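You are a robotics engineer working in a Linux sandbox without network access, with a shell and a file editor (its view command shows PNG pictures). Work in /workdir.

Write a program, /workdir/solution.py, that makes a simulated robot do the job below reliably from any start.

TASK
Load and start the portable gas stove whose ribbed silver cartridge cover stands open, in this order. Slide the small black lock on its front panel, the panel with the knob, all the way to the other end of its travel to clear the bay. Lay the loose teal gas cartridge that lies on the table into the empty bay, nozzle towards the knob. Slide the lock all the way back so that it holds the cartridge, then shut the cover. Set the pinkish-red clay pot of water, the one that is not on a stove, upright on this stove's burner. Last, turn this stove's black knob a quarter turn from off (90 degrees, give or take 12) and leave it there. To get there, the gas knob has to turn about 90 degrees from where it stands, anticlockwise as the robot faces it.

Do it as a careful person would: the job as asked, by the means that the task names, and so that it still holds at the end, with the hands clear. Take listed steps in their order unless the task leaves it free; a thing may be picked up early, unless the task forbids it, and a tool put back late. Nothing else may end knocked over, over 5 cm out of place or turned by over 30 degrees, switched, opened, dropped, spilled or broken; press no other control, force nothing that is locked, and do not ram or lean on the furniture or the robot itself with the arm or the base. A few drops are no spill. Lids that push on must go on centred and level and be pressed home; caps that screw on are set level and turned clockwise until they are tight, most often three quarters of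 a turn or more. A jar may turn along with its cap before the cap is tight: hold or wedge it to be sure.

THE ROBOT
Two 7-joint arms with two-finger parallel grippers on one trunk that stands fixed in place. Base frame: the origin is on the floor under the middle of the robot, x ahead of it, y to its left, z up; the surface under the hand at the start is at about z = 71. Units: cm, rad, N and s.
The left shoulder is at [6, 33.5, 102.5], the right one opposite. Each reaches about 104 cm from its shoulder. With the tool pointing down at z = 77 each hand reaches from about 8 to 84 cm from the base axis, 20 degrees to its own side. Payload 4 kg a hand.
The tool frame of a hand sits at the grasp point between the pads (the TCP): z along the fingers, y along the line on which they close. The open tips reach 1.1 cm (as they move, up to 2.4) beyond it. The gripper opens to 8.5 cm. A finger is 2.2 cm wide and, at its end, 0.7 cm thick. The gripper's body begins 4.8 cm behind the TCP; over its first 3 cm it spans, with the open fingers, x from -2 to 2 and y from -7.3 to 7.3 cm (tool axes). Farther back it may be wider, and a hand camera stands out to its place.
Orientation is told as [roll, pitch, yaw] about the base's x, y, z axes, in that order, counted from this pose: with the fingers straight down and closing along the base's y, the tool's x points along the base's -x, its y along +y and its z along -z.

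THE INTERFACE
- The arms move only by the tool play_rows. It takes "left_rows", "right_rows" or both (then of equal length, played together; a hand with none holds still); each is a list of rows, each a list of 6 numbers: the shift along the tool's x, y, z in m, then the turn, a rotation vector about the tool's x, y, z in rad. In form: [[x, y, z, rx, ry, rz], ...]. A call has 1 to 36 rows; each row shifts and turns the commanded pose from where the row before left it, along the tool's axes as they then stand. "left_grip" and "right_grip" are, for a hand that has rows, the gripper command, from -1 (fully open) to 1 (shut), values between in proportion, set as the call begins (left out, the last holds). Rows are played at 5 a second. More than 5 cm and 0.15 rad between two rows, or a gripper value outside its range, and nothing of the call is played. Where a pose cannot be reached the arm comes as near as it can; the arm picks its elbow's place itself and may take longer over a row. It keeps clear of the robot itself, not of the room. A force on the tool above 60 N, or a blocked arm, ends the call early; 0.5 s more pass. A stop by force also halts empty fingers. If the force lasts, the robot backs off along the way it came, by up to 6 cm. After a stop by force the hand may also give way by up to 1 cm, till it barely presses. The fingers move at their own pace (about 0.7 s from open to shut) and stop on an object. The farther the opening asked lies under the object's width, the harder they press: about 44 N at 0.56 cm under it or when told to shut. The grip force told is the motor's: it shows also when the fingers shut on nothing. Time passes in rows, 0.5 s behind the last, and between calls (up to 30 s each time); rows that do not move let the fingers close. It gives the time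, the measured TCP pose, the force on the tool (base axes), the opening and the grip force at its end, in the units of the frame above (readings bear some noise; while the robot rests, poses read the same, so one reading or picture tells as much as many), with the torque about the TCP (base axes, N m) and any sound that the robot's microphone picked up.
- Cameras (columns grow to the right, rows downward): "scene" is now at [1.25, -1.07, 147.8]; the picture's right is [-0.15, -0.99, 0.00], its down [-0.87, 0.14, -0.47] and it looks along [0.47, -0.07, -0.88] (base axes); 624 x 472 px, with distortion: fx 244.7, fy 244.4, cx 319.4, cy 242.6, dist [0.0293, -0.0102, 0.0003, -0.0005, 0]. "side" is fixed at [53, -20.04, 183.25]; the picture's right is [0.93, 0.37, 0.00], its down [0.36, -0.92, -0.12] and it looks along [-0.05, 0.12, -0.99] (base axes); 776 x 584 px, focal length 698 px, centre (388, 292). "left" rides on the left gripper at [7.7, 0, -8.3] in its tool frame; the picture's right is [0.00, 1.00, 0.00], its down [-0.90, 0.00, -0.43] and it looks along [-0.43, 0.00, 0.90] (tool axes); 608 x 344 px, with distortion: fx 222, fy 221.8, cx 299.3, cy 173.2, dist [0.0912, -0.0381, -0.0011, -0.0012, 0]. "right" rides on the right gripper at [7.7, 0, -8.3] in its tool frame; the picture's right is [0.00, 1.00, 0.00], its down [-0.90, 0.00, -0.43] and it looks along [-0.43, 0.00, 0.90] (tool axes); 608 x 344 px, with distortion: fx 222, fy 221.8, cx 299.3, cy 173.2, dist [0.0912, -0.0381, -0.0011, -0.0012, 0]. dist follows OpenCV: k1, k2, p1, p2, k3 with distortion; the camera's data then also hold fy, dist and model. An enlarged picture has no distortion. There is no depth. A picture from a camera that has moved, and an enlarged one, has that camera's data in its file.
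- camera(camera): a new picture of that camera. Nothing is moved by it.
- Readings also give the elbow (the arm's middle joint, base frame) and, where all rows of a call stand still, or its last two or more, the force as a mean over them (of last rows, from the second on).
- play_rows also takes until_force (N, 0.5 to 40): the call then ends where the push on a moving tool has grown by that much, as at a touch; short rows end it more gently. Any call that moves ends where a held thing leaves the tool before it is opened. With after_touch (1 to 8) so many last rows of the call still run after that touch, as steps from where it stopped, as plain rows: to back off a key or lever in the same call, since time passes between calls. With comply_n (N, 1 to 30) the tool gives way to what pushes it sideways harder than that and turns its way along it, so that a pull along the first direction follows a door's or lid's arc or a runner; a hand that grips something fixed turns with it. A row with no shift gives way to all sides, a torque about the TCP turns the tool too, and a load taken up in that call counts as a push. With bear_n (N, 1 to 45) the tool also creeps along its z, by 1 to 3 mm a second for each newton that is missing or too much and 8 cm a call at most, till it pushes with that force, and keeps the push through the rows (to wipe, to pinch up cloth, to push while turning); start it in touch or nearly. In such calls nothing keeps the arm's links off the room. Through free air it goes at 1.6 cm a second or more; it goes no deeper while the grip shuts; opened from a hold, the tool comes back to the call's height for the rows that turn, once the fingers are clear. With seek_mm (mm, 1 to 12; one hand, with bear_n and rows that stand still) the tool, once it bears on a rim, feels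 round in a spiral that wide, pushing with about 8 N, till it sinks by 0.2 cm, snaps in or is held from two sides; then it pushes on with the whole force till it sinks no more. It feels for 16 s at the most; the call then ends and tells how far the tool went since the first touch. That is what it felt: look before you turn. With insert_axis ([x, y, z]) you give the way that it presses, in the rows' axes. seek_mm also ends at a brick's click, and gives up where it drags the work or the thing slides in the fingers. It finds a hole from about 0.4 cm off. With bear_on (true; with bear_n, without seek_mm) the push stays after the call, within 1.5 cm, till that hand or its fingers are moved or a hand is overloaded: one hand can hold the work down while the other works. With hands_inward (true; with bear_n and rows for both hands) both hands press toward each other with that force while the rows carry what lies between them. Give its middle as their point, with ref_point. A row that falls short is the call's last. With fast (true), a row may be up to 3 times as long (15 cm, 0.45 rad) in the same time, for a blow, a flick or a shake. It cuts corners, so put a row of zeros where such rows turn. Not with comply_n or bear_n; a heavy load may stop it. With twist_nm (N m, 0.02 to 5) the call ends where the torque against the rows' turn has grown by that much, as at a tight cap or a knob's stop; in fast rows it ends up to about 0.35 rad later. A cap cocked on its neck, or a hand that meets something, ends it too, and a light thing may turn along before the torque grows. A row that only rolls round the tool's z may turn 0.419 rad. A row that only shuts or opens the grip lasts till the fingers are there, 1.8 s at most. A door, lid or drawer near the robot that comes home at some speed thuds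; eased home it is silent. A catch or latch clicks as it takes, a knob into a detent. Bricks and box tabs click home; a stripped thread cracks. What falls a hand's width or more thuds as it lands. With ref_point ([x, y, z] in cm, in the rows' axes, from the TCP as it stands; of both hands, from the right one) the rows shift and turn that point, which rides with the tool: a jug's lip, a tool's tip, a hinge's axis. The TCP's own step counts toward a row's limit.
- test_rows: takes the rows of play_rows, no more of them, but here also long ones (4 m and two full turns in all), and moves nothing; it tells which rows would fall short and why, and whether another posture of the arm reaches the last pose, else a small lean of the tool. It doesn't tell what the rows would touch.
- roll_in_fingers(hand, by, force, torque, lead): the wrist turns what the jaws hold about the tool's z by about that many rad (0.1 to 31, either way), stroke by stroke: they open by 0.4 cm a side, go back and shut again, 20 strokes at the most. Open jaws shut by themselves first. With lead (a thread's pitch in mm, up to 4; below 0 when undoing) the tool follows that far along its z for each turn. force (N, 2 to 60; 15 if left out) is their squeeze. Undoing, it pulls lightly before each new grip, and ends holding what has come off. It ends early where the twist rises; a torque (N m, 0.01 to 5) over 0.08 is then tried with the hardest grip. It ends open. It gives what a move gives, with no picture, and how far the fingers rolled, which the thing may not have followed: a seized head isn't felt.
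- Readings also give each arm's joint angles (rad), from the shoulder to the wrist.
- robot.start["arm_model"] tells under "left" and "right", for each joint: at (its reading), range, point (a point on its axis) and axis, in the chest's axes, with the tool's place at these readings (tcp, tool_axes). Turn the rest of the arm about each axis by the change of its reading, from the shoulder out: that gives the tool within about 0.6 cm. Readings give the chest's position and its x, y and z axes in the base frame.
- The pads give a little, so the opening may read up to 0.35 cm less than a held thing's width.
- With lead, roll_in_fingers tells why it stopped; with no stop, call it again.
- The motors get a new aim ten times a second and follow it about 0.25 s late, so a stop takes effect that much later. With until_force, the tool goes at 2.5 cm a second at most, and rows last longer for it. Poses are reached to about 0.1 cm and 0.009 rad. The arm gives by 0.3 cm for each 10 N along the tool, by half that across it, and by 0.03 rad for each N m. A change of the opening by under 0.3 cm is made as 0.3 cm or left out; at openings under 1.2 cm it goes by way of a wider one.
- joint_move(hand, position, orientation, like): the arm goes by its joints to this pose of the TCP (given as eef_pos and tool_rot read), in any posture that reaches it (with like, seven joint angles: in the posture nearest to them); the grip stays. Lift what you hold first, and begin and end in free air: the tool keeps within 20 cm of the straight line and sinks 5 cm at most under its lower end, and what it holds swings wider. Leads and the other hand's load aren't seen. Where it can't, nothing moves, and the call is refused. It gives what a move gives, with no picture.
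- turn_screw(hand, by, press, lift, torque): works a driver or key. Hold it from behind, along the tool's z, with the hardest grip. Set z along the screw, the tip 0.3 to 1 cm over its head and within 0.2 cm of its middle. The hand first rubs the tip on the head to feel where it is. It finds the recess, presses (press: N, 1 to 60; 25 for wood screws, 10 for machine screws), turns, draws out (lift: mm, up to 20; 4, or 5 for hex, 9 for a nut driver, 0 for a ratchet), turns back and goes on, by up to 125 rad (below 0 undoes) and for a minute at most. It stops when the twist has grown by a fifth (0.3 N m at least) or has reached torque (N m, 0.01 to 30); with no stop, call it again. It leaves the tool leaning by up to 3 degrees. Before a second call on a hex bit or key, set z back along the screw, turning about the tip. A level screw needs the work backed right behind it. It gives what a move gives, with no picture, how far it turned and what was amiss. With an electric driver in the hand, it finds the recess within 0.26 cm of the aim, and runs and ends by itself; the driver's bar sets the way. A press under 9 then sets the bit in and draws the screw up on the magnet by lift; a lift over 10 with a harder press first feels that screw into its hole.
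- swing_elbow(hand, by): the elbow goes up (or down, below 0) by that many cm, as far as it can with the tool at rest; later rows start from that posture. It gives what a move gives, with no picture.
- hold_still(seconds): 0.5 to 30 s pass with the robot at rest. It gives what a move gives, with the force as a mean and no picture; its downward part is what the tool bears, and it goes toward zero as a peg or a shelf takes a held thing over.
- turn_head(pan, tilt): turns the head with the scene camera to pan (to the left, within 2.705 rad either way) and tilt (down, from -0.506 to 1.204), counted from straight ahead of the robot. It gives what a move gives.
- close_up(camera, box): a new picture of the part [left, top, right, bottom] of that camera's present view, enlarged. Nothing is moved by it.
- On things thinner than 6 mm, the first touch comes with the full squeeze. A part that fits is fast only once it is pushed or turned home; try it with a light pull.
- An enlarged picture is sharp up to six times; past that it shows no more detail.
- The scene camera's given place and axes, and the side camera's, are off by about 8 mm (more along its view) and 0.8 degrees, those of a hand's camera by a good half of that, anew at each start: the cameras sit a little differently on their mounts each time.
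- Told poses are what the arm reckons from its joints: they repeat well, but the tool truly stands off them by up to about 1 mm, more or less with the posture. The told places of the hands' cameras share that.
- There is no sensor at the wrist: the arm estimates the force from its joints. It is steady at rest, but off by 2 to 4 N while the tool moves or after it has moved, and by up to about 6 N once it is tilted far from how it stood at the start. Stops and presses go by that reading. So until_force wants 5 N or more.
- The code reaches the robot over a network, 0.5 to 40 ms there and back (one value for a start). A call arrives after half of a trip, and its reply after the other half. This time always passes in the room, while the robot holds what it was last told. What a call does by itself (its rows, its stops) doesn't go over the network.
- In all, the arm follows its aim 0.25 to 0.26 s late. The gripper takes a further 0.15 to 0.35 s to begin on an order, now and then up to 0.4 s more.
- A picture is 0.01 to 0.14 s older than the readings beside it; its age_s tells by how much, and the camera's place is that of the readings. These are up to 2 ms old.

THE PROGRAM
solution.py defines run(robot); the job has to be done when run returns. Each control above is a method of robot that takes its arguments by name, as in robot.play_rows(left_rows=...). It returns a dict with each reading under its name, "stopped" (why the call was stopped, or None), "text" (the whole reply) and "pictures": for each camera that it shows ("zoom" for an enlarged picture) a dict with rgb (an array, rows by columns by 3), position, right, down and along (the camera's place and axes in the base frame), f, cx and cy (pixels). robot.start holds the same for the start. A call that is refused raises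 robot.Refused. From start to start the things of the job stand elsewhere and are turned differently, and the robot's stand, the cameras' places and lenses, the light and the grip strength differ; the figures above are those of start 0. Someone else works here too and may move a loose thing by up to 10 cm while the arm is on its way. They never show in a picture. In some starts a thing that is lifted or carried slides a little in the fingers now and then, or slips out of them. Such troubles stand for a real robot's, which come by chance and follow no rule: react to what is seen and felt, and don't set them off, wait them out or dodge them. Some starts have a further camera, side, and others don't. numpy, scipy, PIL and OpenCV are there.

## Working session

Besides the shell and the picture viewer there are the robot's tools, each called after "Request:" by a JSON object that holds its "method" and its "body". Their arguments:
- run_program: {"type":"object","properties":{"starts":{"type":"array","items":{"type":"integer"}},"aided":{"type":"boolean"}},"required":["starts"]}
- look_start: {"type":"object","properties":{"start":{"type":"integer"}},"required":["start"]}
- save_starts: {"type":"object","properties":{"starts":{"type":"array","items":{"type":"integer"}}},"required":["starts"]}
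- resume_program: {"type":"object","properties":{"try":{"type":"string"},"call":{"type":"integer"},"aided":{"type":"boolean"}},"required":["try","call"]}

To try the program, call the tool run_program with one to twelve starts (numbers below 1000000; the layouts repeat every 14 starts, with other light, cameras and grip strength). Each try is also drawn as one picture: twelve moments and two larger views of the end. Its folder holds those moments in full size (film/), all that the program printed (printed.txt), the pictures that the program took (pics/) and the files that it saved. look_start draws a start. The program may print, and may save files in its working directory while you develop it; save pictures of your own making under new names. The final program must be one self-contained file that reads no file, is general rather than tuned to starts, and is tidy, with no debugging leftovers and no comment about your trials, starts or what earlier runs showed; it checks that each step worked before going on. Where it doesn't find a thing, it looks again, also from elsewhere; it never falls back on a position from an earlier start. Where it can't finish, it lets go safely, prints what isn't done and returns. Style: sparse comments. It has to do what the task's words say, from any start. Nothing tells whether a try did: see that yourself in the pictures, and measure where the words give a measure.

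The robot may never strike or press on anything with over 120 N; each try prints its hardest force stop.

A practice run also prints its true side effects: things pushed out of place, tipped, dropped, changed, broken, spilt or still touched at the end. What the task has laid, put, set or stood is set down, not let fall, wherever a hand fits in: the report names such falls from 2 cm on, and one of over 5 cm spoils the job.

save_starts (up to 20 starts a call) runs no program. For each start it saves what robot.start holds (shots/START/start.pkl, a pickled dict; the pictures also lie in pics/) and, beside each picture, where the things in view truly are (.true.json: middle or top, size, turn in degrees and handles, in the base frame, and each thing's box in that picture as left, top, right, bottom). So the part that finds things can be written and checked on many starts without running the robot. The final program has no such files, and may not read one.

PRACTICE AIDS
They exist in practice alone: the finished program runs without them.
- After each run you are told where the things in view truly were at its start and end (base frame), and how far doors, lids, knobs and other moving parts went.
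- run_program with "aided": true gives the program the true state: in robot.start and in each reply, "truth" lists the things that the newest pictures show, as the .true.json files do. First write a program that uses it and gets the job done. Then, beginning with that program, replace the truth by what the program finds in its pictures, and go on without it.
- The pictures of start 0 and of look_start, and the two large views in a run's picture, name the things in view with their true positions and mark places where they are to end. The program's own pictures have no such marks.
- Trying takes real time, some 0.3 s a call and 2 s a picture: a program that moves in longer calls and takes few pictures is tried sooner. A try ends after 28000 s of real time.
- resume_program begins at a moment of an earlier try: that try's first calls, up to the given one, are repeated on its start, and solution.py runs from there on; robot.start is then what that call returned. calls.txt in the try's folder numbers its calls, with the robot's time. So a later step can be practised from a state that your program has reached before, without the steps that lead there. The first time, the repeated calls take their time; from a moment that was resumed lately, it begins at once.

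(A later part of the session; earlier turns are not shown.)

```bash
cd /workdir && sed -n 1,420p src/b_act.py
```

```text
# ---------------------------------------------------------------- the arm

STILL = [0.0] * 6


class Unfinished(Exception):
    pass


class Blocked(Unfinished):
    pass


def back(pose, length):
    return pose @ at(z=-length)


def raised(pose, height):
    return at(z=max(0.0, height - pose[2, 3])) @ pose


def by_tips(pose, opening):
    """The TCP's pose that puts the fingertips at this one."""
    return back(pose, fingertip(opening))


def wrist_turn(pose):
    """The hand's turn about the vertical, counted so that the wrist's stop lies at both ends."""
    return (heading(pose[:, 1]) + 210) % 360 - 300


def stretch(pose):
    """How far the wrist is from the right shoulder."""
    return norm(back(pose, 31)[:3, 3] - SHOULDER)


def row(start, end):
    step = inv(start) @ end
    return [*(step[:3, 3] / 100).tolist(), *Rotation.from_matrix(step[:3, :3]).as_rotvec().tolist()]


def rows_along(path):
    return [row(start, end) for start, end in zip(path, path[1:])]


def legs(start, poses):
    """Start and end of each leg through the poses; long turns go round the wrist's stop."""
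    for pose in poses:
        swing = wrist_turn(pose) - wrist_turn(start)
        if abs(swing) > 140:
            halfway = turn("z", swing / 2) @ start
            halfway[:3, 3] = (start + pose)[:3, 3] / 2
            yield start, halfway
            start = halfway
        yield start, pose
        start = pose


def eased(start, end, speed):
    """Poses from start to end, one a row, setting off and arriving gently."""
    change = np.array(row(start, end))
    change = np.r_[100 * change[:3], np.degrees(change[3:])]
    rows = max(norm(change[:3]) * 5 / speed, norm(change[3:]) / min(7.5, 1.5 + 0.4 * speed))
    count = int(np.clip(np.ceil(rows * np.pi / 2), 1, 34))
    return [start @ nudge(change * (1 - np.cos(np.pi * k / count)) / 2) for k in range(1, count + 1)]


class Arm:
    def __init__(self, robot, side):
        self.robot, self.side, self.reading = robot, side, robot.start
        self.held_width = 0.0

    @property
    def pose(self):
        angles = np.degrees(self.reading[f"{self.side}_tool_rot"])
        return at(*self.reading[f"{self.side}_eef_pos"]) @ turn("xyz", angles) @ DOWN

    @property
    def opening(self):
        return self.reading[f"{self.side}_gripper_width"]

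    @property
    def holding(self):
        return self.opening > max(0.25, self.held_width - 0.6)

    def view(self):
        return View(self.robot.camera(camera=self.side)["pictures"][self.side], self.pose)

    def play(self, rows, opening=None, **options):
        if opening is not None:
            options[f"{self.side}_grip"] = float(np.clip(1 - 2 * opening / WIDE_OPEN, -1, 1))
        self.reading = self.robot.play_rows(**{f"{self.side}_rows": rows}, **options)

    def grip(self, opening):
        self.play([STILL], opening)
        self.held_width = self.opening

    def move(self, *poses, speed=22.0, **options):
        """Goes through the poses at up to speed cm/s; tells whether it got to the last."""
        path = [self.pose]
        for start, end in legs(path[0], poses):
            path += eased(start, end, speed)
        rows = rows_along(path) + [STILL]
        for first in range(0, len(rows), 36):
            self.play(rows[first:first + 36], **options)
            if self.reading["stopped"]:
                return False
        return distance(self.pose, poses[-1]) < 2 and angle_between(self.pose, poses[-1]) < 5

    def reach(self, *poses, **options):
        if not self.move(*poses, **options):
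            raise Blocked(self.reading["stopped"] or "a pose is out of the arm's reach")

    def lower(self, pose, **options):
        """Feels its way to a pose, past one early stop; tells whether it came near."""
        for _ in range(2):
            self.move(pose, **options)
            if distance(self.pose, pose) < 1.3:
                return True
        return False

    def can_reach(self, *poses):
        rows = [row(*leg) for leg in legs(self.pose, poses)]
        return "every row is in reach" in self.robot.test_rows(**{f"{self.side}_rows": rows})["text"]

    def swing(self, pose, **options):
        """Goes to a pose in free air, by the joints where the straight way fails."""
        if not self.can_reach(pose):
            angles = Rotation.from_matrix(pose[:3, :3] @ DOWN[:3, :3]).as_euler("xyz")
            self.reading = self.robot.joint_move(hand=self.side, position=pose[:3, 3].tolist(),
                                                 orientation=angles.tolist(), like=ELBOW_UP)
        self.reach(pose, **options)


# ---------------------------------------------------------------- the job

SHOULDER = np.array([6.0, -33.5, 102.5])
ELBOW_UP = [0.0, 0.8, -0.8, 1.3, 0.6, 1.2, 2.2]
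LONGEST_STRETCH = 70.5
LIFTING_RANGE = 78.0
CLEAR_HEIGHT = 23.0
POT_OPENING = 3.8
LEFT_ASIDE = at(35, 45, 112) @ DOWN
RIGHT_ASIDE = at(50, -36, 103) @ DOWN
GUARD_VIEW = at(-10, 15, 27) @ turn("x", 10) @ DOWN
OVERVIEW = at(-10, 3, 25) @ turn("x", 6) @ DOWN
HIGH_FRONT_VIEW = at(-20, 8, 24) @ turn("y", -12) @ DOWN
FRONT_VIEW = at(-20.5, 4, 14) @ turn("y", -22) @ DOWN
CARTRIDGE_GRIP = at(-7.8, 0, 1.3) @ turn("x", 180)


def aimed(target, away, slant, yaw=0.0):
    """The tool's pose that shows the target from away cm off and slant degrees off the vertical."""
    camera = at(7.7, 0, -8.3) @ turn("y", -25.5)
    return at(*target) @ turn("z", yaw) @ turn("y", -slant) @ DOWN @ at(z=-away) @ inv(camera)


def viewpoint(target, away):
    """The steepest view of the target that the arm reaches."""
    yaw = min(heading(target - SHOULDER), 10)
    poses = [aimed(target, away, slant, yaw) for slant in range(15, 61, 5)]
    return next((pose for pose in poses if stretch(pose) < 68), poses[-1])


def hand_points(opening):
    """Points that fill the jaws, the gripper's body and its camera, in the tool frame."""
    half, tip = opening / 2, fingertip(opening)
    points = [grid(np.arange(2, 10), np.arange(-4.5, 4.6, 0.5), [-7, -9, -11]).reshape(-1, 3)]
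    for rise in np.arange(0, 12, 0.5):
        depth = 1.1 if rise < 4 else 2
        outer = min(half + 0.7 + 0.2 * rise + 0.7 * max(0, rise - 3.5), 7.3)
        ys = np.linspace(-outer, outer, int(4 * outer) + 3)
        points.append(grid(np.linspace(-depth, depth, 7), ys, [tip - rise]).reshape(-1, 3))
    return np.vstack(points)


def crowding(points, stove, cover_turn, pot):
    """A measure of how much these points press on the table, the stove and the pot."""
    (front, rear), (right, left) = GUARD_X, GUARD_Y
    body = [((-999, -999, -99), (999, 999, 0)), ((front, HINGE[1], 0), (rear, left, 5)),
            ((-6.5, 10.7, 0), (6.5, 23.7, BURNER[2])),
            ((-16, HINGE[1], 0), (-9.5, right, 8.5)), ((11.7, HINGE[1], 0), (rear, right, 8.5))]
    body += [((x - 0.3, right, 0), (x + 0.3, left, GUARD_TOP)) for x in GUARD_X]
    body += [((front, y - 0.3, 0), (rear, y + 0.3, GUARD_TOP)) for y in GUARD_Y]
    cover = [((-10, *HINGE[1:]), (12, -3.6, COVER_TOP)), ((-10, HINGE[1], 8.4), (12, 4.5, COVER_TOP))]
    gaps = []
    for frame, boxes in ((stove, body), (stove @ cover_frame(cover_turn), cover)):
        local = moved(inv(frame), points)
        gaps += [np.maximum(low - local, local - high).max(1) for low, high in boxes]
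    if pot is not None:
        x, y, z = moved(inv(pot), points).T
        gaps.append(np.maximum(np.hypot(x, y) - 7.4 - 0.5 * z, z - POT_RIM))
    return np.sqrt(np.sum(np.maximum(0.6 - np.min(gaps, axis=0), 0))) / 3


def pot_grips(pot, bearings, lean, pitches):
    """Grips on the pot's wall that are clear of the ears and within reach, the easiest first.

    The pot's weight would pry a deeper grip open, and a shallower one leaves no room for a slide.
    """
    grips = []
    for bearing, pitch in product(bearings, pitches):
        off_ear = abs((bearing - heading(pot[:, 0]) + 90) % 180 - 90)
        wall = at(*pot[:3, 3]) @ turn("z", bearing) @ at(8.8, 0, POT_RIM - 2.1)
        grip = wall @ turn("yxz", [-pitch, lean, 90]) @ DOWN
        cost = (abs(pitch) / 5 + abs(bearing + 130) / 30
                + max(0, 60 - off_ear) / 10 + max(0, stretch(grip) - 66) / 2)
        if off_ear > EAR_HALF_ANGLE + 14 and stretch(grip) < LONGEST_STRETCH:
            grips.append((cost, bearing, grip))
    return [entry[1:] for entry in sorted(grips, key=lambda entry: entry[0])]


def outreach(points):
    return norm(points[..., :2] - SHOULDER[:2], axis=-1)


class Job:
    def __init__(self, robot):
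        self.robot = robot
        self.arm = Arm(robot, "right")
        self.mount = np.eye(4)
        self.table = TABLE_ABOUT
        self.stove = self.rim = self.overview = self.pot_nearby = None
        self.taken_from = None
        self.tried = []

    # ---- letting go

    def let_go(self):
        (_, opening), self.taken_from = self.taken_from, None
        self.arm.grip(opening)
        self.arm.move(back(self.arm.pose, 9), speed=10)

    def put_back(self):
        """Sets what the hand holds down where it was taken."""
        grip, height = self.taken_from[0], self.table + CLEAR_HEIGHT
        way = [at(z=3) @ grip] if self.arm.pose[2, 3] > grip[2, 3] + 5 else []
        if norm((self.arm.pose - grip)[:2, 3]) > 4:
            way = [raised(self.arm.pose, height), raised(grip, height), at(z=3) @ grip]
        for pose in way:
            if self.arm.holding:
                self.arm.move(pose, speed=12)
        if self.arm.holding:
            self.arm.lower(at(z=-0.3) @ grip, speed=4, until_force=10)
        self.let_go()

    @contextmanager
    def attempt(self):
        """Ends an attempt in which the arm is blocked, and puts back whatever is still held."""
        try:
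            yield
        except Blocked as trouble:
            print(f"Interrupted: {trouble}")
        if self.taken_from is not None:
            self.put_back()

    # ---- looking

    def look(self):
        view = self.arm.view()
        view.correct(self.mount)
        view.hide_fingers(self.arm.opening)
        return view

    def travel(self, pose, **options):
        """Takes the empty hand to a pose, over the top of the stove."""
        height = self.table + CLEAR_HEIGHT
        if self.arm.pose[2, 3] < height - 2:
            self.arm.move(raised(self.arm.pose, height))
        self.arm.swing(raised(pose, height), **options)
        if pose[2, 3] < height:
            self.arm.reach(pose)

    def look_from(self, pose):
        self.travel(pose, opening=WIDE_OPEN)
        return self.look()

    def survey(self):
        """Views of the table: by the head, then with the hand out of its way, then by the hand."""
        def scene():
            return View(self.robot.camera(camera="scene")["pictures"]["scene"])

        yield scene()
        self.travel(RIGHT_ASIDE)
        for pan in (-0.5, 0.5, 0.0):
            self.robot.turn_head(pan=pan, tilt=0.95)
            yield scene()
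        for y in (-30, 0, 20):
            yield self.look_from(aimed((62, y, self.table), 48, 35))

    def calibrate(self):
        for y in (0, 12, 24):
            self.arm.swing(at(y=y) @ RIGHT_ASIDE, opening=WIDE_OPEN)
            views, openings = [], []
            for opening in (WIDE_OPEN, 2.2):
                self.arm.grip(opening)
                views.append(self.arm.view())
                openings.append(self.arm.opening)
            self.mount, support = mount_by_pads(views, openings)
            if support > 0.7:
                return
        raise Unfinished("the hand camera does not show the fingers")

    def find_stove(self):
        for view in self.survey():
            guess = spot_stove(view, at(60, -15, self.table), 50, range(-45, 46, 3))
            if guess is not None and self.measure_stove(guess):
                return
        raise Unfinished("the stove was not found")

    def measure_stove(self, rough):
        views = [self.look_from(rough @ pose) for pose in (GUARD_VIEW, HIGH_FRONT_VIEW)]
        eye = (inv(rough) @ views[0].pose)[:3, 3]
        for height in sorted(range(-8, 9), key=abs):
            guess = spot_stove(views[0], rough @ at(z=height), 12, range(-12, 13, 2), eye)
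            if guess is None:
                continue
            guess, support = fit_pose([(view, stove_outline) for view in views], guess, [1, 1, 1, 0, 0, 2])
            if support > 0.5:
                break
        else:
            return False
        views.append(self.look_from(guess @ FRONT_VIEW))
        stove, twist, support = fit_stove_and_mount(views, guess)
        if support < 0.5:
            return False
        self.stove, self.table, self.mount = stove, stove[2, 3], twist @ self.mount
        self.rim = stove
        self.rim, _ = self.view_from_above()
        return True

    def view_from_above(self):
        self.overview = self.look_from(self.stove @ OVERVIEW)
        return fit_pose([(self.overview, stove_outline)], self.rim, [1, 1, 0, 0, 0, 2], reaches=(14, 8, 4, 3))

    def view_from_front(self):
        view = self.look_from(self.stove @ FRONT_VIEW)
        stove, support = fit_pose([(view, stove_outline)], self.stove, [0.5, 0.5, 0.03, 0, 0, 1],
                                  reaches=(14, 8, 4, 3))
        if support > 0.6:
            self.stove = stove
        return view

    def inspect(self):
        """Looks at the stove from above, and measures it anew if its loose wind guard has moved."""
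        rim, support = self.view_from_above()
        if support < 0.4 or distance(rim, self.rim) > 1.2:
            if not self.measure_stove(self.stove):
                self.find_stove()
        elif distance(rim, self.rim) > 0.3 or angle_between(rim, self.rim) > 1:
            self.view_from_front()
            self.rim, _ = self.view_from_above()

    def prepare(self):
        Arm(self.robot, "left").move(LEFT_ASIDE)
        self.robot.turn_head(pan=0.0, tilt=0.95)
        self.calibrate()
        self.find_stove()

    # ---- the lock

    def slide_lock(self, goal):
        opening, way = 2.7, np.sign(goal - (LOCK_HOLDING + LOCK_CLEAR) / 2)

        def astride(y):
            return by_tips(self.stove @ at(-14.4, y, 5.2) @ turn("y", -38) @ DOWN, opening)

        for attempt in range(5):
            place = lock_place(self.overview, self.stove)
            if place is not None and way * (goal - place) < 0.3:
                return
            if place is not None:
                self.travel(back(astride(place), 4.5), opening=opening)
                if self.arm.move(astride(place), speed=5, until_force=8):
                    self.arm.move(astride(goal + way * (0.95 + 0.15 * attempt)), speed=5, until_force=14)
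                    self.arm.move(self.arm.pose @ at(y=-0.6 * way), speed=5)
                self.arm.move(back(self.arm.pose, 4.5), speed=12)
            self.inspect()
        raise Unfinished("the lock did not reach the end of its travel")

    # ---- the cartridge

    def see_cartridge(self, views, guess):
        """The cartridge's pose where the views show it lying near the guess, and their support."""
        sightings = [(view, label_outline) for view in views]
        pose, support = fit_pose(sightings, guess, [1, 1, 1.5, 0, 10, 4], reaches=(12, 8, 5, 3, 3))
        yaw = turn("z", heading(pose[:, 0]))
        if pose[2, 3] > self.table + CARTRIDGE_RADIUS + 1.5:
            return at(*pose[:3, 3]) @ yaw @ turn("y", -np.degrees(np.arcsin(pose[2, 0]))), support
        flat = at(*pose[:2, 3], self.table + CARTRIDGE_RADIUS) @ yaw
        return fit_pose(sightings, flat, [1, 1, 0.1, 0, 0, 4], reaches=(6, 3, 3))

    def view_cartridge(self, near, eye):
        """Looks for the cartridge on the line from the eye to this place on the table."""
        away, heights = 34, [CARTRIDGE_RADIUS]
        higher = near + (eye - near) * 6 / (eye - near)[2]
        if min(self.clearance(near), self.clearance(higher)) < 5:
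            near, away, heights = higher, 41, np.arange(CARTRIDGE_RADIUS, 17, 2)
        foot = np.r_[near[:2], self.table]
        views = [self.look_from(viewpoint(foot + (4, 0, 0), away))]
        self.pot_nearby = self.see_pot(views[0], foot, 24)
        guesses = [spot_cartridge(views[0], foot + (0, 0, z), 18) for z in heights]
        fits = [self.see_cartridge(views, guess @ at(along))
                for guess in guesses if guess is not None for along in (0, -1.5, 1.5)]
        pose, support = max(fits, key=lambda entry: entry[1], default=(None, 0))
        if support > 0.35 and pose[2, 3] > self.table + 4:
            views.append(self.look_from(at(*pose[:3, 3]) @ turn("x", 22) @ aimed((0, 0, 0), 31, 0)))
            pose, support = self.see_cartridge(views, pose)
        return nozzle_forward(views[0], pose) if support > 0.45 else None

    def find_cartridge(self):
        for view in chain([self.overview], self.survey()):
            guess = spot_cartridge(view, (60, -15, self.table + CARTRIDGE_RADIUS), 60)
            pose = None if guess is None else self.view_cartridge(guess[:3, 3], view.pose[:3, 3])
            if pose is not None:
                return pose
        return self.view_cartridge(*moved(self.stove, [(0, 8, 0), (0, 8, 99)]))
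```

```bash
cd /workdir && sed -n 420,900p src/b_act.py
```

```text
    def cartridge_still_there(self, cartridge):
        pose, support = fit_pose([(self.look(), label_outline)], cartridge, [1, 1, 0.1, 0, 0, 4],
                                 reaches=(12, 6, 3, 3))
        return pose if support > 0.4 and distance(pose, cartridge) < 0.7 else None

    def cartridge_in_hand(self):
        """The held cartridge's pose in the tool frame, or None."""
        if not self.arm.holding:
            return None
        view = self.look()
        fits = [fit_pose([(view, label_outline)], view.tool @ inv(CARTRIDGE_GRIP) @ at(along),
                         [1, 0.03, 0.7, 0, 6, 0.15], reaches=reaches)
                for along in (0, 1.8, -1.8) for reaches in ((30, 15, 6, 4), (8, 4, 4))]
        pose, support = max(fits, key=lambda entry: entry[1])
        return inv(view.tool) @ pose if support > 0.4 else None

    def grasp_cartridge(self, cartridge, hold, opening):
        self.tried.append(cartridge @ hold)
        self.travel(back(cartridge @ hold, 10), opening=opening)
        cartridge = self.cartridge_still_there(cartridge)
        if cartridge is None:
            return False
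        grip = cartridge @ hold
        if not self.arm.move(grip, speed=8, until_force=10):
            self.arm.move(back(grip, 10))
            return False
        self.arm.grip(0)
        self.taken_from = grip, opening
        return 5.6 < self.arm.opening < 6.8

    def hindrance(self, grip, hand, cover_turn):
        """Grows with what is in this grip's way, and with each time that it has failed."""
        tried = sum(distance(grip, old) < 1 and angle_between(grip, old) < 8 for old in self.tried)
        return crowding(moved(grip, hand), self.stove, cover_turn, self.pot_nearby) + 0.3 * tried ** 2

    def shift_cartridge(self, cartridge):
        """Brings a cartridge that lies awkwardly to the table beside the stove, nozzle forward."""
        beside = self.stove @ at(2, -23, CARTRIDGE_RADIUS) @ turn("z", 180)
        height = cartridge[2, 3] - self.table - CARTRIDGE_RADIUS
        choices, cover_turn = [], 0 if self.cover_shut() or height > COVER_TOP - 0.5 else COVER_OPEN
        for rise, opening in [(0.3, WIDE_OPEN), (0.4, 7.5), (1.2, 7.5)] + [(2.5, 7.2)] * int(height < 1):
            points = hand_points(opening)
            for along, lean, flip in product((-7.8, -4, 0, 4), range(-42, 43, 7), (0, 180)):
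                upright = at(along, 0, rise) @ turn("xz", [180, flip])
                hold = turn("x", lean) @ upright
                grip = cartridge @ hold
                if -165 < wrist_turn(grip) < 25 and stretch(grip) < LONGEST_STRETCH:
                    cost = (abs(lean) / 200 + abs(along) / 50 + rise ** 2 / 10 - opening / 8
                            + self.hindrance(grip, points, cover_turn))
                    choices.append((cost, rise, opening, hold, upright))
        for _, rise, opening, hold, upright in sorted(choices, key=lambda choice: choice[0])[:10]:
            grip = cartridge @ hold
            if self.arm.can_reach(back(grip, 10), grip):
                break
        else:
            raise Unfinished("the cartridge is out of reach")
        if not self.grasp_cartridge(cartridge, hold, opening):
            return
        if rise > 2:
            # Only the tips hold it, so it is drawn clear close above the table.
            drawn = at(*-11 * grip[:2, 2])
            self.arm.reach(at(z=0.6) @ drawn @ grip, speed=6)
            self.taken_from = drawn @ cartridge @ upright, WIDE_OPEN
        else:
            self.arm.reach(back(grip, 3), speed=6)
            self.taken_from = beside @ upright, WIDE_OPEN

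    def lies_well(self, cartridge):
        """Whether the cartridge is clear of the cover's swing and can be taken by its base."""
        grip = cartridge @ CARTRIDGE_GRIP
        return (self.clearance(moved(cartridge, [(-10, 0, 0), (0, 0, 0), (8, 0, 0)])).min() > 9.5
                and self.hindrance(grip, hand_points(WIDE_OPEN), COVER_OPEN) < 0.35
                and -150 < wrist_turn(grip) < 25 and self.arm.can_reach(back(grip, 10), grip))

    def take_cartridge(self, cartridge):
        self.slide_lock(LOCK_CLEAR)
        if not self.grasp_cartridge(cartridge, CARTRIDGE_GRIP, WIDE_OPEN):
            return False
        self.arm.reach(back(self.arm.pose, 3), speed=8)
        held = self.cartridge_in_hand()
        if held is None or abs((inv(held) - CARTRIDGE_GRIP)[0, 3]) > 1:
            return False
        self.tried.clear()
        return True

    def lay_cartridge(self):
        """Nose first, with the hand leaning away from the wind guard and above the bay's walls."""
        laid = (self.stove @ at(-9.1, -0.3, 4.2) @ turn("y", -12) @ turn("x", 20)
                @ turn("z", 180) @ at(-CARTRIDGE_HALF))
        upward = self.stove[:3, :3] @ (0, -0.2, 1)
        held = inv(CARTRIDGE_GRIP)
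        self.arm.reach(raised(self.arm.pose, self.table + CLEAR_HEIGHT), speed=15)
        for height in (15, 8):
            self.arm.reach(at(*height * upward) @ laid @ inv(held), speed=15)
            held = self.cartridge_in_hand()
            if held is None:
                return
        goal = laid @ inv(held)
        self.arm.reach(at(*6 * upward) @ goal, speed=8)
        if not self.arm.lower(goal, speed=4, until_force=7):
            self.arm.move(at(*10 * upward) @ goal, speed=8)
            return
        self.arm.grip(6.9)
        self.taken_from = None
        self.arm.move(at(*3 * upward) @ self.arm.pose, speed=4, until_force=10)
        self.arm.reach(at(*12 * upward) @ goal, speed=12)

    def cartridge_seated(self):
        seat = self.stove @ at(*BAY_MIDDLE) @ turn("z", 180)
        pose, support = fit_pose([(self.overview, label_ends)], seat, [1, 0.3, 0, 0, 0, 1])
        return support > 0.65 and distance(pose, seat) < 1.0

    def load_cartridge(self):
        for _ in range(14):
            with self.attempt():
                cartridge = self.find_cartridge()
                if cartridge is not None and not self.lies_well(cartridge):
                    self.shift_cartridge(cartridge)
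                elif self.cover_shut():
                    self.open_cover()
                elif cartridge is None:
                    raise Unfinished("the cartridge was not found")
                elif self.take_cartridge(cartridge):
                    self.lay_cartridge()
            self.inspect()
            if self.cartridge_seated():
                return
        raise Unfinished("the cartridge does not lie in the bay")

    # ---- the cover

    def cover_shut(self):
        angle = cover_angle(self.overview, self.stove)
        return angle is not None and angle < 8

    def open_cover(self):
        """Should something knock the cover shut, a fingertip pressed on its front edge lifts it."""
        def lifting(angle, gap=0.0):
            point = moved(cover_frame(angle), (-11.3, 1.5, COVER_TOP + gap))
            return by_tips(self.stove @ at(*point) @ turn("x", angle / 2) @ DOWN, 0)

        self.travel(lifting(0, 1.3), opening=0)
        self.arm.move(lifting(0, -0.8), speed=2, until_force=5)
        self.arm.play([STILL] * 3, bear_n=4)
        for angles in (np.zeros(9), np.linspace(0, 6, 11), np.linspace(6, 80, 37)):
            path = [lifting(angle) for angle in angles]
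            self.arm.play(rows_along(path), bear_n=6, insert_axis=[-1, 0, 0])
            if distance(self.arm.pose, path[-1]) > 1.6:
                break
        self.arm.move(self.arm.pose @ at(1), self.arm.pose @ at(1, 0, -6), speed=6)

    def shut_cover(self):
        def pushing(angle, gap):
            point = moved(cover_frame(angle), (HINGE[0], 0.83, COVER_TOP + gap))
            return by_tips(self.stove @ at(*point) @ turn("x", 25 + 0.15 * angle) @ DOWN, 0)

        for attempt in range(3):
            self.travel(pushing(COVER_OPEN, 2.5), opening=0)
            arc = [pushing(angle, 0.5) for angle in range(COVER_OPEN, 9, -10)]
            self.arm.move(*arc, speed=7, until_force=12)
            self.arm.move(pushing(-4 - 2 * attempt, 0.5), speed=3, until_force=6)
            self.inspect()
            if self.cover_shut():
                return
        raise Unfinished("the cover is not shut")

    # ---- the pot

    def see_pot(self, view, near, span):
        guess = spot_pot(view, near, span)
        if guess is None:
            return None
        fits = [fit_pose([(view, pot_outline)], guess @ turn("z", yaw), [1.5, 1.5, 0.05, 0, 0, 15],
                         reaches=(12, 6, 3)) for yaw in range(0, 180, 20)]
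        pose, support = max(fits, key=lambda entry: entry[1])
        return pose if support > 0.55 else None

    def view_pot(self, foot):
        return self.see_pot(self.look_from(viewpoint(foot + (4, 0, POT_RIM), 35)), foot, 16)

    def find_pot(self):
        for view in self.survey():
            guess = spot_pot(view, (60, -10, self.table), 48)
            pose = None if guess is None else self.view_pot(guess[:3, 3])
            if pose is not None:
                return pose
        raise Unfinished("the pot was not found")

    def pot_still_there(self, pot):
        pose, support = fit_pose([(self.look(), pot_outline)], pot, [1, 1, 0.05, 0, 0, 2],
                                 reaches=(16, 8, 4))
        return support > 0.4 and distance(pose, pot) < 1.2

    def pot_in_hand(self, held):
        """How the pot has shifted in the fingers since it was held so, in the tool frame, or None."""
        if not self.arm.holding:
            return None
        sightings, best = [(self.look(), pot_outline)], (0.5, None)
        for sag, slide in product((0, 8, 16, 24), (0, 1)):
            guess = np.array([0, 0, slide, sag, 0, 0])
            change, support = fit(sightings, lambda x, view: view.tool @ nudge(guess + x) @ held,
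                                  [0.5, 0.3, 0.7, 6, 4, 2], reaches=(24, 12, 6, 3))
            if support > best[0]:
                best = support, nudge(guess + change)
            if support > 0.85:
                break
        return best[1]

    def clearance(self, points):
        """How far these points lie from the stove, seen from above."""
        local = moved(inv(self.stove), points)[..., :2]
        return norm(local - local.clip((GUARD_X[0], HINGE[1]), (GUARD_X[1], GUARD_Y[1])), axis=-1)

    def free_bearings(self, pot):
        """The sides of the pot where the hand has room; on the burner that is the guard's corner."""
        if pot[2, 3] > self.table + 5:
            return heading(self.stove[:, 0]) + np.arange(-145, -124, 5)
        bearings = np.arange(-220, -59, 10)
        return bearings[self.clearance(pot[:3, 3] + 16 * around_z(bearings)) > 6]

    def take_pot(self, pot, grip):
        self.travel(back(grip, 9), opening=POT_OPENING)
        if not self.pot_still_there(pot):
            return False
        if not self.arm.move(grip, speed=6, until_force=9) or not self.pot_still_there(pot):
            self.arm.move(back(grip, 9), speed=12)
            return False
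        self.arm.grip(0)
        self.taken_from = grip, POT_OPENING
        return True

    def tow_pot(self, pot):
        """The shoulder cannot lift the pot at full stretch; this slides it nearer over the table."""
        ticks = np.arange(-36, 37)
        shifts = grid(ticks, ticks, [0]).reshape(-1, 3)
        ways = pot[:3, 3] + np.linspace(0, 1, 12)[:, None, None] * shifts
        room = self.clearance(ways)
        good = (outreach(ways[-1]) < LIFTING_RANGE - 4) & (room[-1] > 17) & (room >= room[0].clip(0, 15)).all(0)
        shift = at(*min(shifts[good], key=norm, default=(0, -10, 0)))
        for _, grip in pot_grips(pot, self.free_bearings(pot), 23, range(-30, 46, 15))[:8]:
            if self.arm.can_reach(back(grip, 9), grip, shift @ grip):
                break
        else:
            raise Unfinished("the pot is out of reach")
        if self.take_pot(pot, grip):
            self.arm.move(shift @ grip, speed=7)
            self.let_go()

    def carry_pot(self, pot):
        burner = moved(self.stove, BURNER)
        height = self.table + GUARD_TOP + 6
        for bearing, grip in pot_grips(pot, self.free_bearings(pot), 18.5, (-15, 0, 15))[:8]:
            corner = heading(self.stove[:, 0]) + np.clip(bearing, -140, -130)
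            goal = at(*burner) @ turn("z", corner - bearing + heading(pot[:, 0]))
            route = [(at(z=2) @ pot, 3), (raised(pot, height), 9), (raised(goal, height), 13),
                     (at(z=3) @ goal, 6)]
            held = inv(grip) @ pot
            if self.arm.can_reach(back(grip, 9), grip, *[pose @ inv(held) for pose, _ in route],
                                  goal @ inv(held)):
                break
        else:
            raise Unfinished("the pot is out of reach")
        if not self.take_pot(pot, grip):
            return
        slid = np.eye(4)
        for index, (pose, speed) in enumerate(route):
            self.arm.reach(pose @ inv(slid @ held), speed=speed)
            before, seen = slid, self.pot_in_hand(held)
            slid = before if seen is None else seen
            if angle_between(before, slid) > 4:
                self.arm.reach(pose @ inv(slid @ held), speed=6)
            if index < 2 and (seen is None or slid[2, 3] > 0.7):
                self.taken_from = pot @ inv(slid @ held), POT_OPENING
                return
        if self.arm.lower(at(z=-0.3) @ goal @ inv(slid @ held), speed=2, until_force=11):
            self.let_go()

    def set_pot(self):
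        burner, pot = moved(self.stove, BURNER), None
        for _ in range(8):
            pot = self.find_pot() if pot is None else pot
            if outreach(pot[:3, 3]) > LIFTING_RANGE:
                with self.attempt():
                    self.tow_pot(pot)
                pot = None
                continue
            with self.attempt():
                self.carry_pot(pot)
            pot = self.view_pot(burner)
            if pot is not None and norm(pot[:3, 3] - burner) < 1.5:
                return
        raise Unfinished("the pot does not stand on the burner")

    # ---- the knob

    def read_knob(self):
        view = self.view_from_front()
        return knob_angle(view, self.stove)

    def holding_knob(self, angle):
        fin = self.stove @ knob_frame(angle - 90) @ at(-15.4) @ turn("y", -15) @ DOWN
        return by_tips(fin @ at(z=1.3), KNOB_LENGTH)

    def push_knob(self, start):
        """The hand cannot follow the whole turn; a fingertip first tips the fin nearly level."""
        def pushing(angle, gap=0.6):
            point = moved(knob_frame(angle), (-15.6, -gap, 1.7))
            return by_tips(self.stove @ at(*point) @ turn("yx", [-15, 5]) @ DOWN @ at(y=-0.65), 0)

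        self.travel(back(pushing(start, 1.5), 5), opening=0)
        if self.arm.move(pushing(start, 1.5), speed=6, until_force=8):
            self.arm.move(*[pushing(angle) for angle in np.linspace(start, 81, 9)], speed=4)
        self.arm.move(at(z=2) @ self.arm.pose, back(self.holding_knob(77), 4), speed=10)

    def twist_knob(self, angle):
        """Holds the fin by its ends, turns it through the igniter and back to a quarter turn."""
        if self.arm.move(self.holding_knob(angle), speed=6, until_force=10):
            self.arm.grip(0)
            if abs(self.arm.opening - KNOB_LENGTH) < 0.5:
                self.arm.move(self.holding_knob(97), self.holding_knob(92), speed=5)
            self.arm.grip(5.8)
        self.arm.move(back(self.arm.pose, 6), speed=8)

    def light(self):
        angle = self.read_knob()
        for _ in range(4):
            if angle is not None:
                if angle < 62:
                    self.push_knob(max(angle, 0))
                else:
                    self.travel(back(self.holding_knob(angle), 4))
                self.arm.grip(5.8)
                angle = knob_angle(self.look(), self.stove)
                if angle is not None and angle >= 62:
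                    self.twist_knob(angle)
            angle = self.read_knob()
            if angle is not None and abs(angle - 90) < 7 and self.burning():
                return
        raise Unfinished("the stove is not lit with its knob at a quarter turn")

    def burning(self):
        flame = moved(self.stove, (-3, BURNER[1], 8.5))
        for slant in (54, 50):
            view = self.look_from(aimed(flame, 33, slant, heading(self.stove[:, 0])))
            if flame_seen(view, self.stove) > 10:
                return True
        return False

    def stand_clear(self):
        if self.taken_from is not None:
            self.put_back()
        self.arm.move(raised(self.arm.pose, self.table + CLEAR_HEIGHT))
        self.arm.move(RIGHT_ASIDE, opening=WIDE_OPEN)


def run(robot):
    job = Job(robot)
    steps = [("find the stove", job.prepare),
             ("slide the lock clear", lambda: job.slide_lock(LOCK_CLEAR)),
             ("lay the cartridge in the bay", job.load_cartridge),
             ("slide the lock back", lambda: job.slide_lock(LOCK_HOLDING)),
             ("shut the cover", job.shut_cover),
             ("set the pot on the burner", job.set_pot),
             ("turn the knob", job.light)]
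    try:
        while steps:
            steps[0][1]()
            steps.pop(0)
        print("Done.")
    except (Unfinished, robot.Refused) as trouble:
        print(f"Stopped: {trouble}. Not done: {', '.join(name for name, _ in steps)}.")
    job.stand_clear()
```

```bash
cd /workdir && cat lg && cat dev/brief.sh && cat src/z_dev.py && ls runs | tail -30 && W=170 ./lg 050_start102 "" 90
```

```text
#!/bin/sh
# lg run from-pattern [count]
cat runs/$1*/log.txt | sed "s/'until_force'/uf/; s/'right_grip': \(-\?[0-9.]\{3,4\}\)[0-9]*/g \1/; s/stopped in row \([0-9]*\) (right hand): the/STOP \1/; s/force on the tool changed by.*/touch/" | sed -n "/${2:-.}/,\$p" | if [ -z "$Q" ]; then sed 's/ q \[[^]]*\]//'; else cat; fi | grep -v "${X:-^$}" | head -${3:-400} | cut -c1-${W:-190}
# brief.sh RUNPREFIX : one line per try with the notable events
for d in /workdir/runs/$1*; do
python - $d <<'P'
import sys,re,pickle
d=sys.argv[1]; L=open(d+'/log.txt').read(); c=pickle.load(open(d+'/calls.pkl','rb'))
F=max(r.get('right_grip_force',0) or 0 for n,k,r in c)
n=lambda p:len(re.findall(p,L))
pot=[[float(x) for x in re.findall(r'-?\d+\.\d+',m)] for m in re.findall(r'pot_in_hand (\[.*\])',L)]
cart=[[float(x) for x in re.findall(r'-?\d+\.\d+',m)] for m in re.findall(r'== cartridge_in_hand (\[.*\])',L)]
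print(d.split('/')[-1],'F%.0f'%F,'find_cart',n('== find_cartridge'),'shift',n('== shift_c'),'open',n('== open_cover'),'left',n('left the tool'),'tow',n('== tow_pot'),'take_pot',n('== take_pot'),'lock',n('lock_place'),'knob',n('== twist_knob'),
 'cart pitch %.0f'%max([abs(x[4]) for x in cart]+[0]),'pot slide %.1f sag %.0f'%(max([x[2] for x in pot]+[-9]),max([abs(x[3]) for x in pot]+[0])),'none',n('in_hand None'),'thud',n('thud'),'joint',n('joint_move'),open(d+'/printed.txt').read().strip().split('\n')[-1][:70])
P
done


# ======== development harness
import pickle as _pk, sys as _sys, functools as _ft, os as _os
_LOG=[]; _T=[0]; _N=[0]; _TR={}
def _say(*a): _LOG.append('%5.1f #%d '%(_T[0],_N[0])+' '.join(str(x) for x in a))
def _f(x):
    if isinstance(x,np.ndarray) and x.shape==(4,4):
        return '[%.2f %.2f %.2f | %.1f %.1f %.1f]'%(*x[:3,3],*Rotation.from_matrix(x[:3,:3]).as_euler('xyz',degrees=True))
    if isinstance(x,np.ndarray): return str(np.round(x,2).tolist())
    if isinstance(x,(tuple,list)): return '('+' '.join(_f(y) for y in x)+')'
    if isinstance(x,(float,np.floating)): return '%.2f'%x
    return str(x)
_D=[0]
def _wrap(f,name,quiet=False):
    @_ft.wraps(f)
    def g(*a,**k):
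        if quiet: _D[0]+=1
        try: r=f(*a,**k)
        finally:
            if quiet: _D[0]-=1
        if _D[0]==0: _say(name,_f(r))
        return r
    return g
for _n in ('fit_pose',): globals()[_n]=_wrap(globals()[_n],_n)
for _n in ('mount_by_pads','fit_stove_and_mount','lock_place','cover_angle','knob_angle','flame_seen'): globals()[_n]=_wrap(globals()[_n],_n,True)
for _n in ('see_cartridge','see_pot','pot_in_hand'): setattr(Job,_n,_wrap(getattr(Job,_n),_n,True))
for _n in [n for n in vars(Job) if not n.startswith('_') and n not in('look','travel','look_from','survey','see_pot','pot_in_hand','clearance','hindrance','view_from_above','view_from_front','attempt','free_bearings','holding_knob','see_cartridge','still_there')]: setattr(Job,_n,_wrap(getattr(Job,_n),'== '+_n))
class _Rec:
    def __init__(s,r): s._r=r; s.start=s._strip(r.start); s.Refused=r.Refused; s.calls=[('start',{},r.start)]
    def _strip(s,d): return {k:v for k,v in d.items() if k!='truth'}
    def __getattr__(s,n):
        def g(**k):
            _N[0]+=1
            try: d=getattr(s._r,n)(**k)
            except s.Refused as e:
                s.calls.append((n,k,{'refused':str(e)})); _say('REFUSED',n,e); raise
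            s.calls.append((n,k,d)); _T[0]=d.get('clock',_T[0])
            if n=='play_rows' and 'right_rows' in k:
                x=[l for l in d['text'].split('\n') if 'heard' in l or 'out of reach' in l]
                _say('  rows',len(k['right_rows']),{a:b for a,b in k.items() if a!='right_rows'} or '',d['right_eef_pos'],'F',d['right_contact_force'],'w',d['right_gripper_width'],'q',np.round(d['right_joint angles'],1).tolist(),(d['stopped'] or '')[:90],*x)
            elif n=='test_rows':
                if 'short' in d['text']: _say('  TEST',d['text'][:250])
            elif n=='camera':
                t=d.get('truth') or []
                _say('  camera',k['camera'],*['%s=%s'%(o['name'].split()[-1],o['now'] if 'now' in o else (o.get('centre'),o.get('yaw'),o.get('tilt'))) for o in t if o['name'] in('cartridge lock','gas cartridge','cartridge cover','clay pot','gas knob','wind guard') and _TR.get(o['name'])!=(_TR.update({o['name']:(v:=(o.get('now'),o.get('centre'),o.get('yaw')))}) or v)])
            elif n!='play_rows': _say('  '+n,k)
            return s._strip(d)
        return g
_run=run
def run(robot):
    rec=_Rec(robot)
    try: _run(rec)
    finally:
        open('log.txt','w').write('\n'.join(_LOG)+'\n'); _pk.dump(rec.calls,open('calls.pkl','wb'))
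039_start7
040_start7
041_start7
042_start7
043_start201
043_start202
043_start203
043_start204
043_start205
043_start206
043_start207
043_start208
043_start209
043_start210
043_start211
043_start212
044_start211
045_start211
046_start207
047_start207
048_start207
049_start207
050_start102
050_start207
050_start211
050_start213
050_start214
050_start215
050_start216
050_start217
  3.7 #2   turn_head {'pan': 0.0, 'tilt': 0.95}
  5.4 #4   rows 6 {g -1.0} [49.97, -36.03, 102.99] F [0.7, 1.7, 0.3] w 8.51 
  6.1 #5   rows 1 {g -1.0} [49.96, -36.03, 102.99] F [0.6, 1.7, 0.3] w 8.51 
  6.1 #6   camera right lock=4.2 cartridge=([52.9, -17.0, 74.2], -90.0, 90) cover=100.0 pot=([90.9, -0.3, 74.5], -78.0, 0) knob=0.0 guard=([48.7, 21.2, 80.9], -85.0, 0)
  7.6 #7   rows 1 {g 0.48} [49.96, -36.03, 102.99] F [0.6, 1.6, 0.3] w 2.21 
  7.6 #8   camera right
  7.6 #8 mount_by_pads ([-0.87 0.61 0.58 | -0.0 0.0 0.0] 1.00)
  7.6 #8 == calibrate None
  7.6 #9   camera scene
 13.3 #11   rows 21 {g -1.0} [39.17, 17.92, 98.02] F [-0.4, 0.6, 0.6] w 8.51 
 13.3 #12   camera right
 15.1 #14   rows 6 {g -1.0} [29.58, 10.41, 95.09] F [0.9, 0.2, -0.1] w 8.51 
 15.1 #15   camera right
 15.1 #15 fit_pose ([50.18 4.09 70.95 | 0.0 0.0 4.9] 1.00)
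 16.5 #17   rows 4 {g -1.0} [29.4, 6.3, 94.02] F [0.3, 0.9, 0.9] w 8.51 
 18.1 #18   rows 5  [29.41, 6.38, 84.92] F [1.3, 1.7, 0.4] w 8.51 
 18.1 #19   camera right
 18.1 #19 fit_stove_and_mount ([50.17 4.11 70.99 | 0.0 0.0 4.8] [0.00 -0.00 -0.00 | -0.1 -0.1 0.1] 1.00)
 19.7 #20   rows 5  [29.44, 6.4, 94.01] F [-0.8, 0.4, -0.3] w 8.51 
 21.4 #22   rows 6 {g -1.0} [39.96, 6.2, 95.93] F [0.1, 0.0, 0.2] w 8.51 
 21.4 #23   camera right
 21.4 #23 fit_pose ([50.07 4.15 70.99 | 0.0 0.0 4.8] 1.00)
 21.4 #23 == measure_stove True
 21.4 #23 == find_stove None
 21.4 #23 == prepare None
 21.4 #23 lock_place 5.50
 24.0 #25   rows 10 {g 0.36} [31.17, 7.98, 94.03] F [-1.4, -0.4, 0.4] w 2.71 
 25.7 #26   rows 6  [31.03, 7.97, 81.6] F [-0.7, 0.1, 1.1] w 2.71 
 28.5 #27   rows 9 {uf: 8} [33.88, 8.34, 78.13] F [-1.4, 1.8, 0.1] w 2.71 
 31.4 #28   rows 9 {uf: 14} [33.53, 13.13, 78.14] F [-0.1, -5.8, 1.1] w 2.84 
 32.4 #29   rows 2  [33.46, 12.69, 78.12] F [-1.2, 1.0, 0.5] w 2.71 
 33.7 #30   rows 4  [30.78, 12.49, 81.7] F [-1.8, 0.1, -0.3] w 2.71 
 35.4 #31   rows 6  [30.8, 12.48, 93.96] F [-1.6, 0.1, -0.3] w 2.71 
 37.9 #33   rows 10 {g -1.0} [39.94, 6.27, 95.98] F [-0.5, 0.6, -0.2] w 8.48 
 37.9 #34   camera right lock=-0.0 guard=([48.7, 21.2, 80.9], -86.0, 0)
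 37.9 #34 fit_pose ([50.08 4.18 70.99 | 0.0 0.0 4.8] 1.00)
 37.9 #34 == inspect None
 37.9 #34 lock_place 9.65
 37.9 #34 == slide_lock None
 41.4 #36   rows 12 {g -1.0} [58.16, -17.95, 94.25] F [0.1, -1.0, 0.0] w 8.48 
 41.4 #37   camera right
 41.4 #37 see_pot None
 41.4 #37 see_cartridge ([55.39 -16.98 74.14 | 0.0 0.0 0.0] 1.00)
 41.4 #37 see_cartridge ([55.39 -16.98 74.14 | 0.0 0.0 0.0] 1.00)
 41.4 #37 see_cartridge ([57.72 -16.95 74.29 | 0.0 0.0 0.5] 0.74)
 41.4 #37 == view_cartridge [52.83 -16.98 74.14 | 0.0 0.0 -180.0]
 41.4 #37 == find_cartridge [52.83 -16.98 74.14 | 0.0 0.0 -180.0]
 41.4 #38 == lies_well True
 41.4 #38 cover_angle None
 41.4 #38 == cover_shut False
 41.4 #38 lock_place 9.65
 41.4 #38 == slide_lock None
 43.4 #40   rows 5 {g -1.0} [60.67, -16.94, 94.01] F [-0.8, -0.1, -0.3] w 8.48 
 44.9 #41   rows 5  [60.61, -16.91, 85.36] F [-1.1, -1.3, -0.2] w 8.48 
 44.9 #42   camera right
 44.9 #42 fit_pose ([52.83 -17.04 74.24 | 0.0 0.0 -179.9] 1.00)
 44.9 #42 == cartridge_still_there [52.83 -17.04 74.24 | 0.0 0.0 -179.9]
 49.8 #43   rows 11 {uf: 10} [60.6, -17.05, 75.56] F [-0.1, 0.7, -0.9] w 8.48 
 51.6 #44   rows 1 {g 1.0} [60.6, -17.05, 75.58] F [-0.6, 1.1, -0.3] w 6.44 
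 51.6 #44 == grasp_cartridge True
 52.9 #45   rows 4  [60.6, -17.05, 78.6] F [-0.4, 0.1, -0.6] w 5.41 STOP 4 held thing left the tool; the commanded pose is now the
 54.4 #46   rows 1 {g -1.0} [60.58, -17.05, 78.58] F [0.0, -0.3, 0.4] w 8.51 
 56.7 #47   rows 9  [60.59, -17.09, 87.62] F [0.0, -0.5, -0.2] w 8.51 
 56.7 #47 == let_go None
 56.7 #47 == put_back None
 58.0 #48   rows 4  [60.58, -17.04, 94.05] F [1.9, 0.6, -1.4] w 8.51 
 61.1 #50   rows 13 {g -1.0} [39.92, 6.24, 95.9] F [2.1, -1.3, 0.7] w 8.48 
 61.1 #51   camera right cartridge=([52.8, -15.9, 74.3], -90.0, 90)
 61.1 #51 fit_pose ([50.06 4.15 70.99 | 0.0 0.0 4.7] 1.00)
 61.1 #51 == inspect None
 61.1 #51 fit_pose ([52.17 4.10 76.14 | 0.0 0.0 -175.4] 0.05)
 61.1 #51 == cartridge_seated False
 64.7 #53   rows 12 {g -1.0} [58.11, -17.11, 94.18] F [-0.5, -0.8, 1.9] w 8.48 
 64.7 #54   camera right
 64.7 #54 see_pot None
 64.7 #54 see_cartridge ([55.35 -15.91 74.18 | 0.0 0.0 -0.4] 1.00)
 64.7 #54 see_cartridge ([55.35 -15.91 74.18 | 0.0 0.0 -0.5] 1.00)
 64.7 #54 see_cartridge ([57.70 -15.91 74.31 | 0.0 0.0 -0.1] 0.73)
 64.7 #54 == view_cartridge [52.79 -15.89 74.18 | 0.0 0.0 179.6]
 64.7 #54 == find_cartridge [52.79 -15.89 74.18 | 0.0 0.0 179.6]
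 64.7 #55 == lies_well True
 64.7 #55 cover_angle None
 64.7 #55 == cover_shut False
 64.7 #55 lock_place 9.65
 64.7 #55 == slide_lock None
 66.7 #57   rows 5 {g -1.0} [60.63, -15.86, 94.05] F [-1.8, -1.3, 1.3] w 8.48 
 68.2 #58   rows 5  [60.59, -16.0, 85.36] F [-0.1, 0.2, 1.3] w 8.48 
 68.2 #59   camera right
 68.2 #59 fit_pose ([52.76 -15.96 74.31 | 0.0 0.0 179.6] 1.00)
 68.2 #59 == cartridge_still_there [52.76 -15.96 74.31 | 0.0 0.0 179.6]
```

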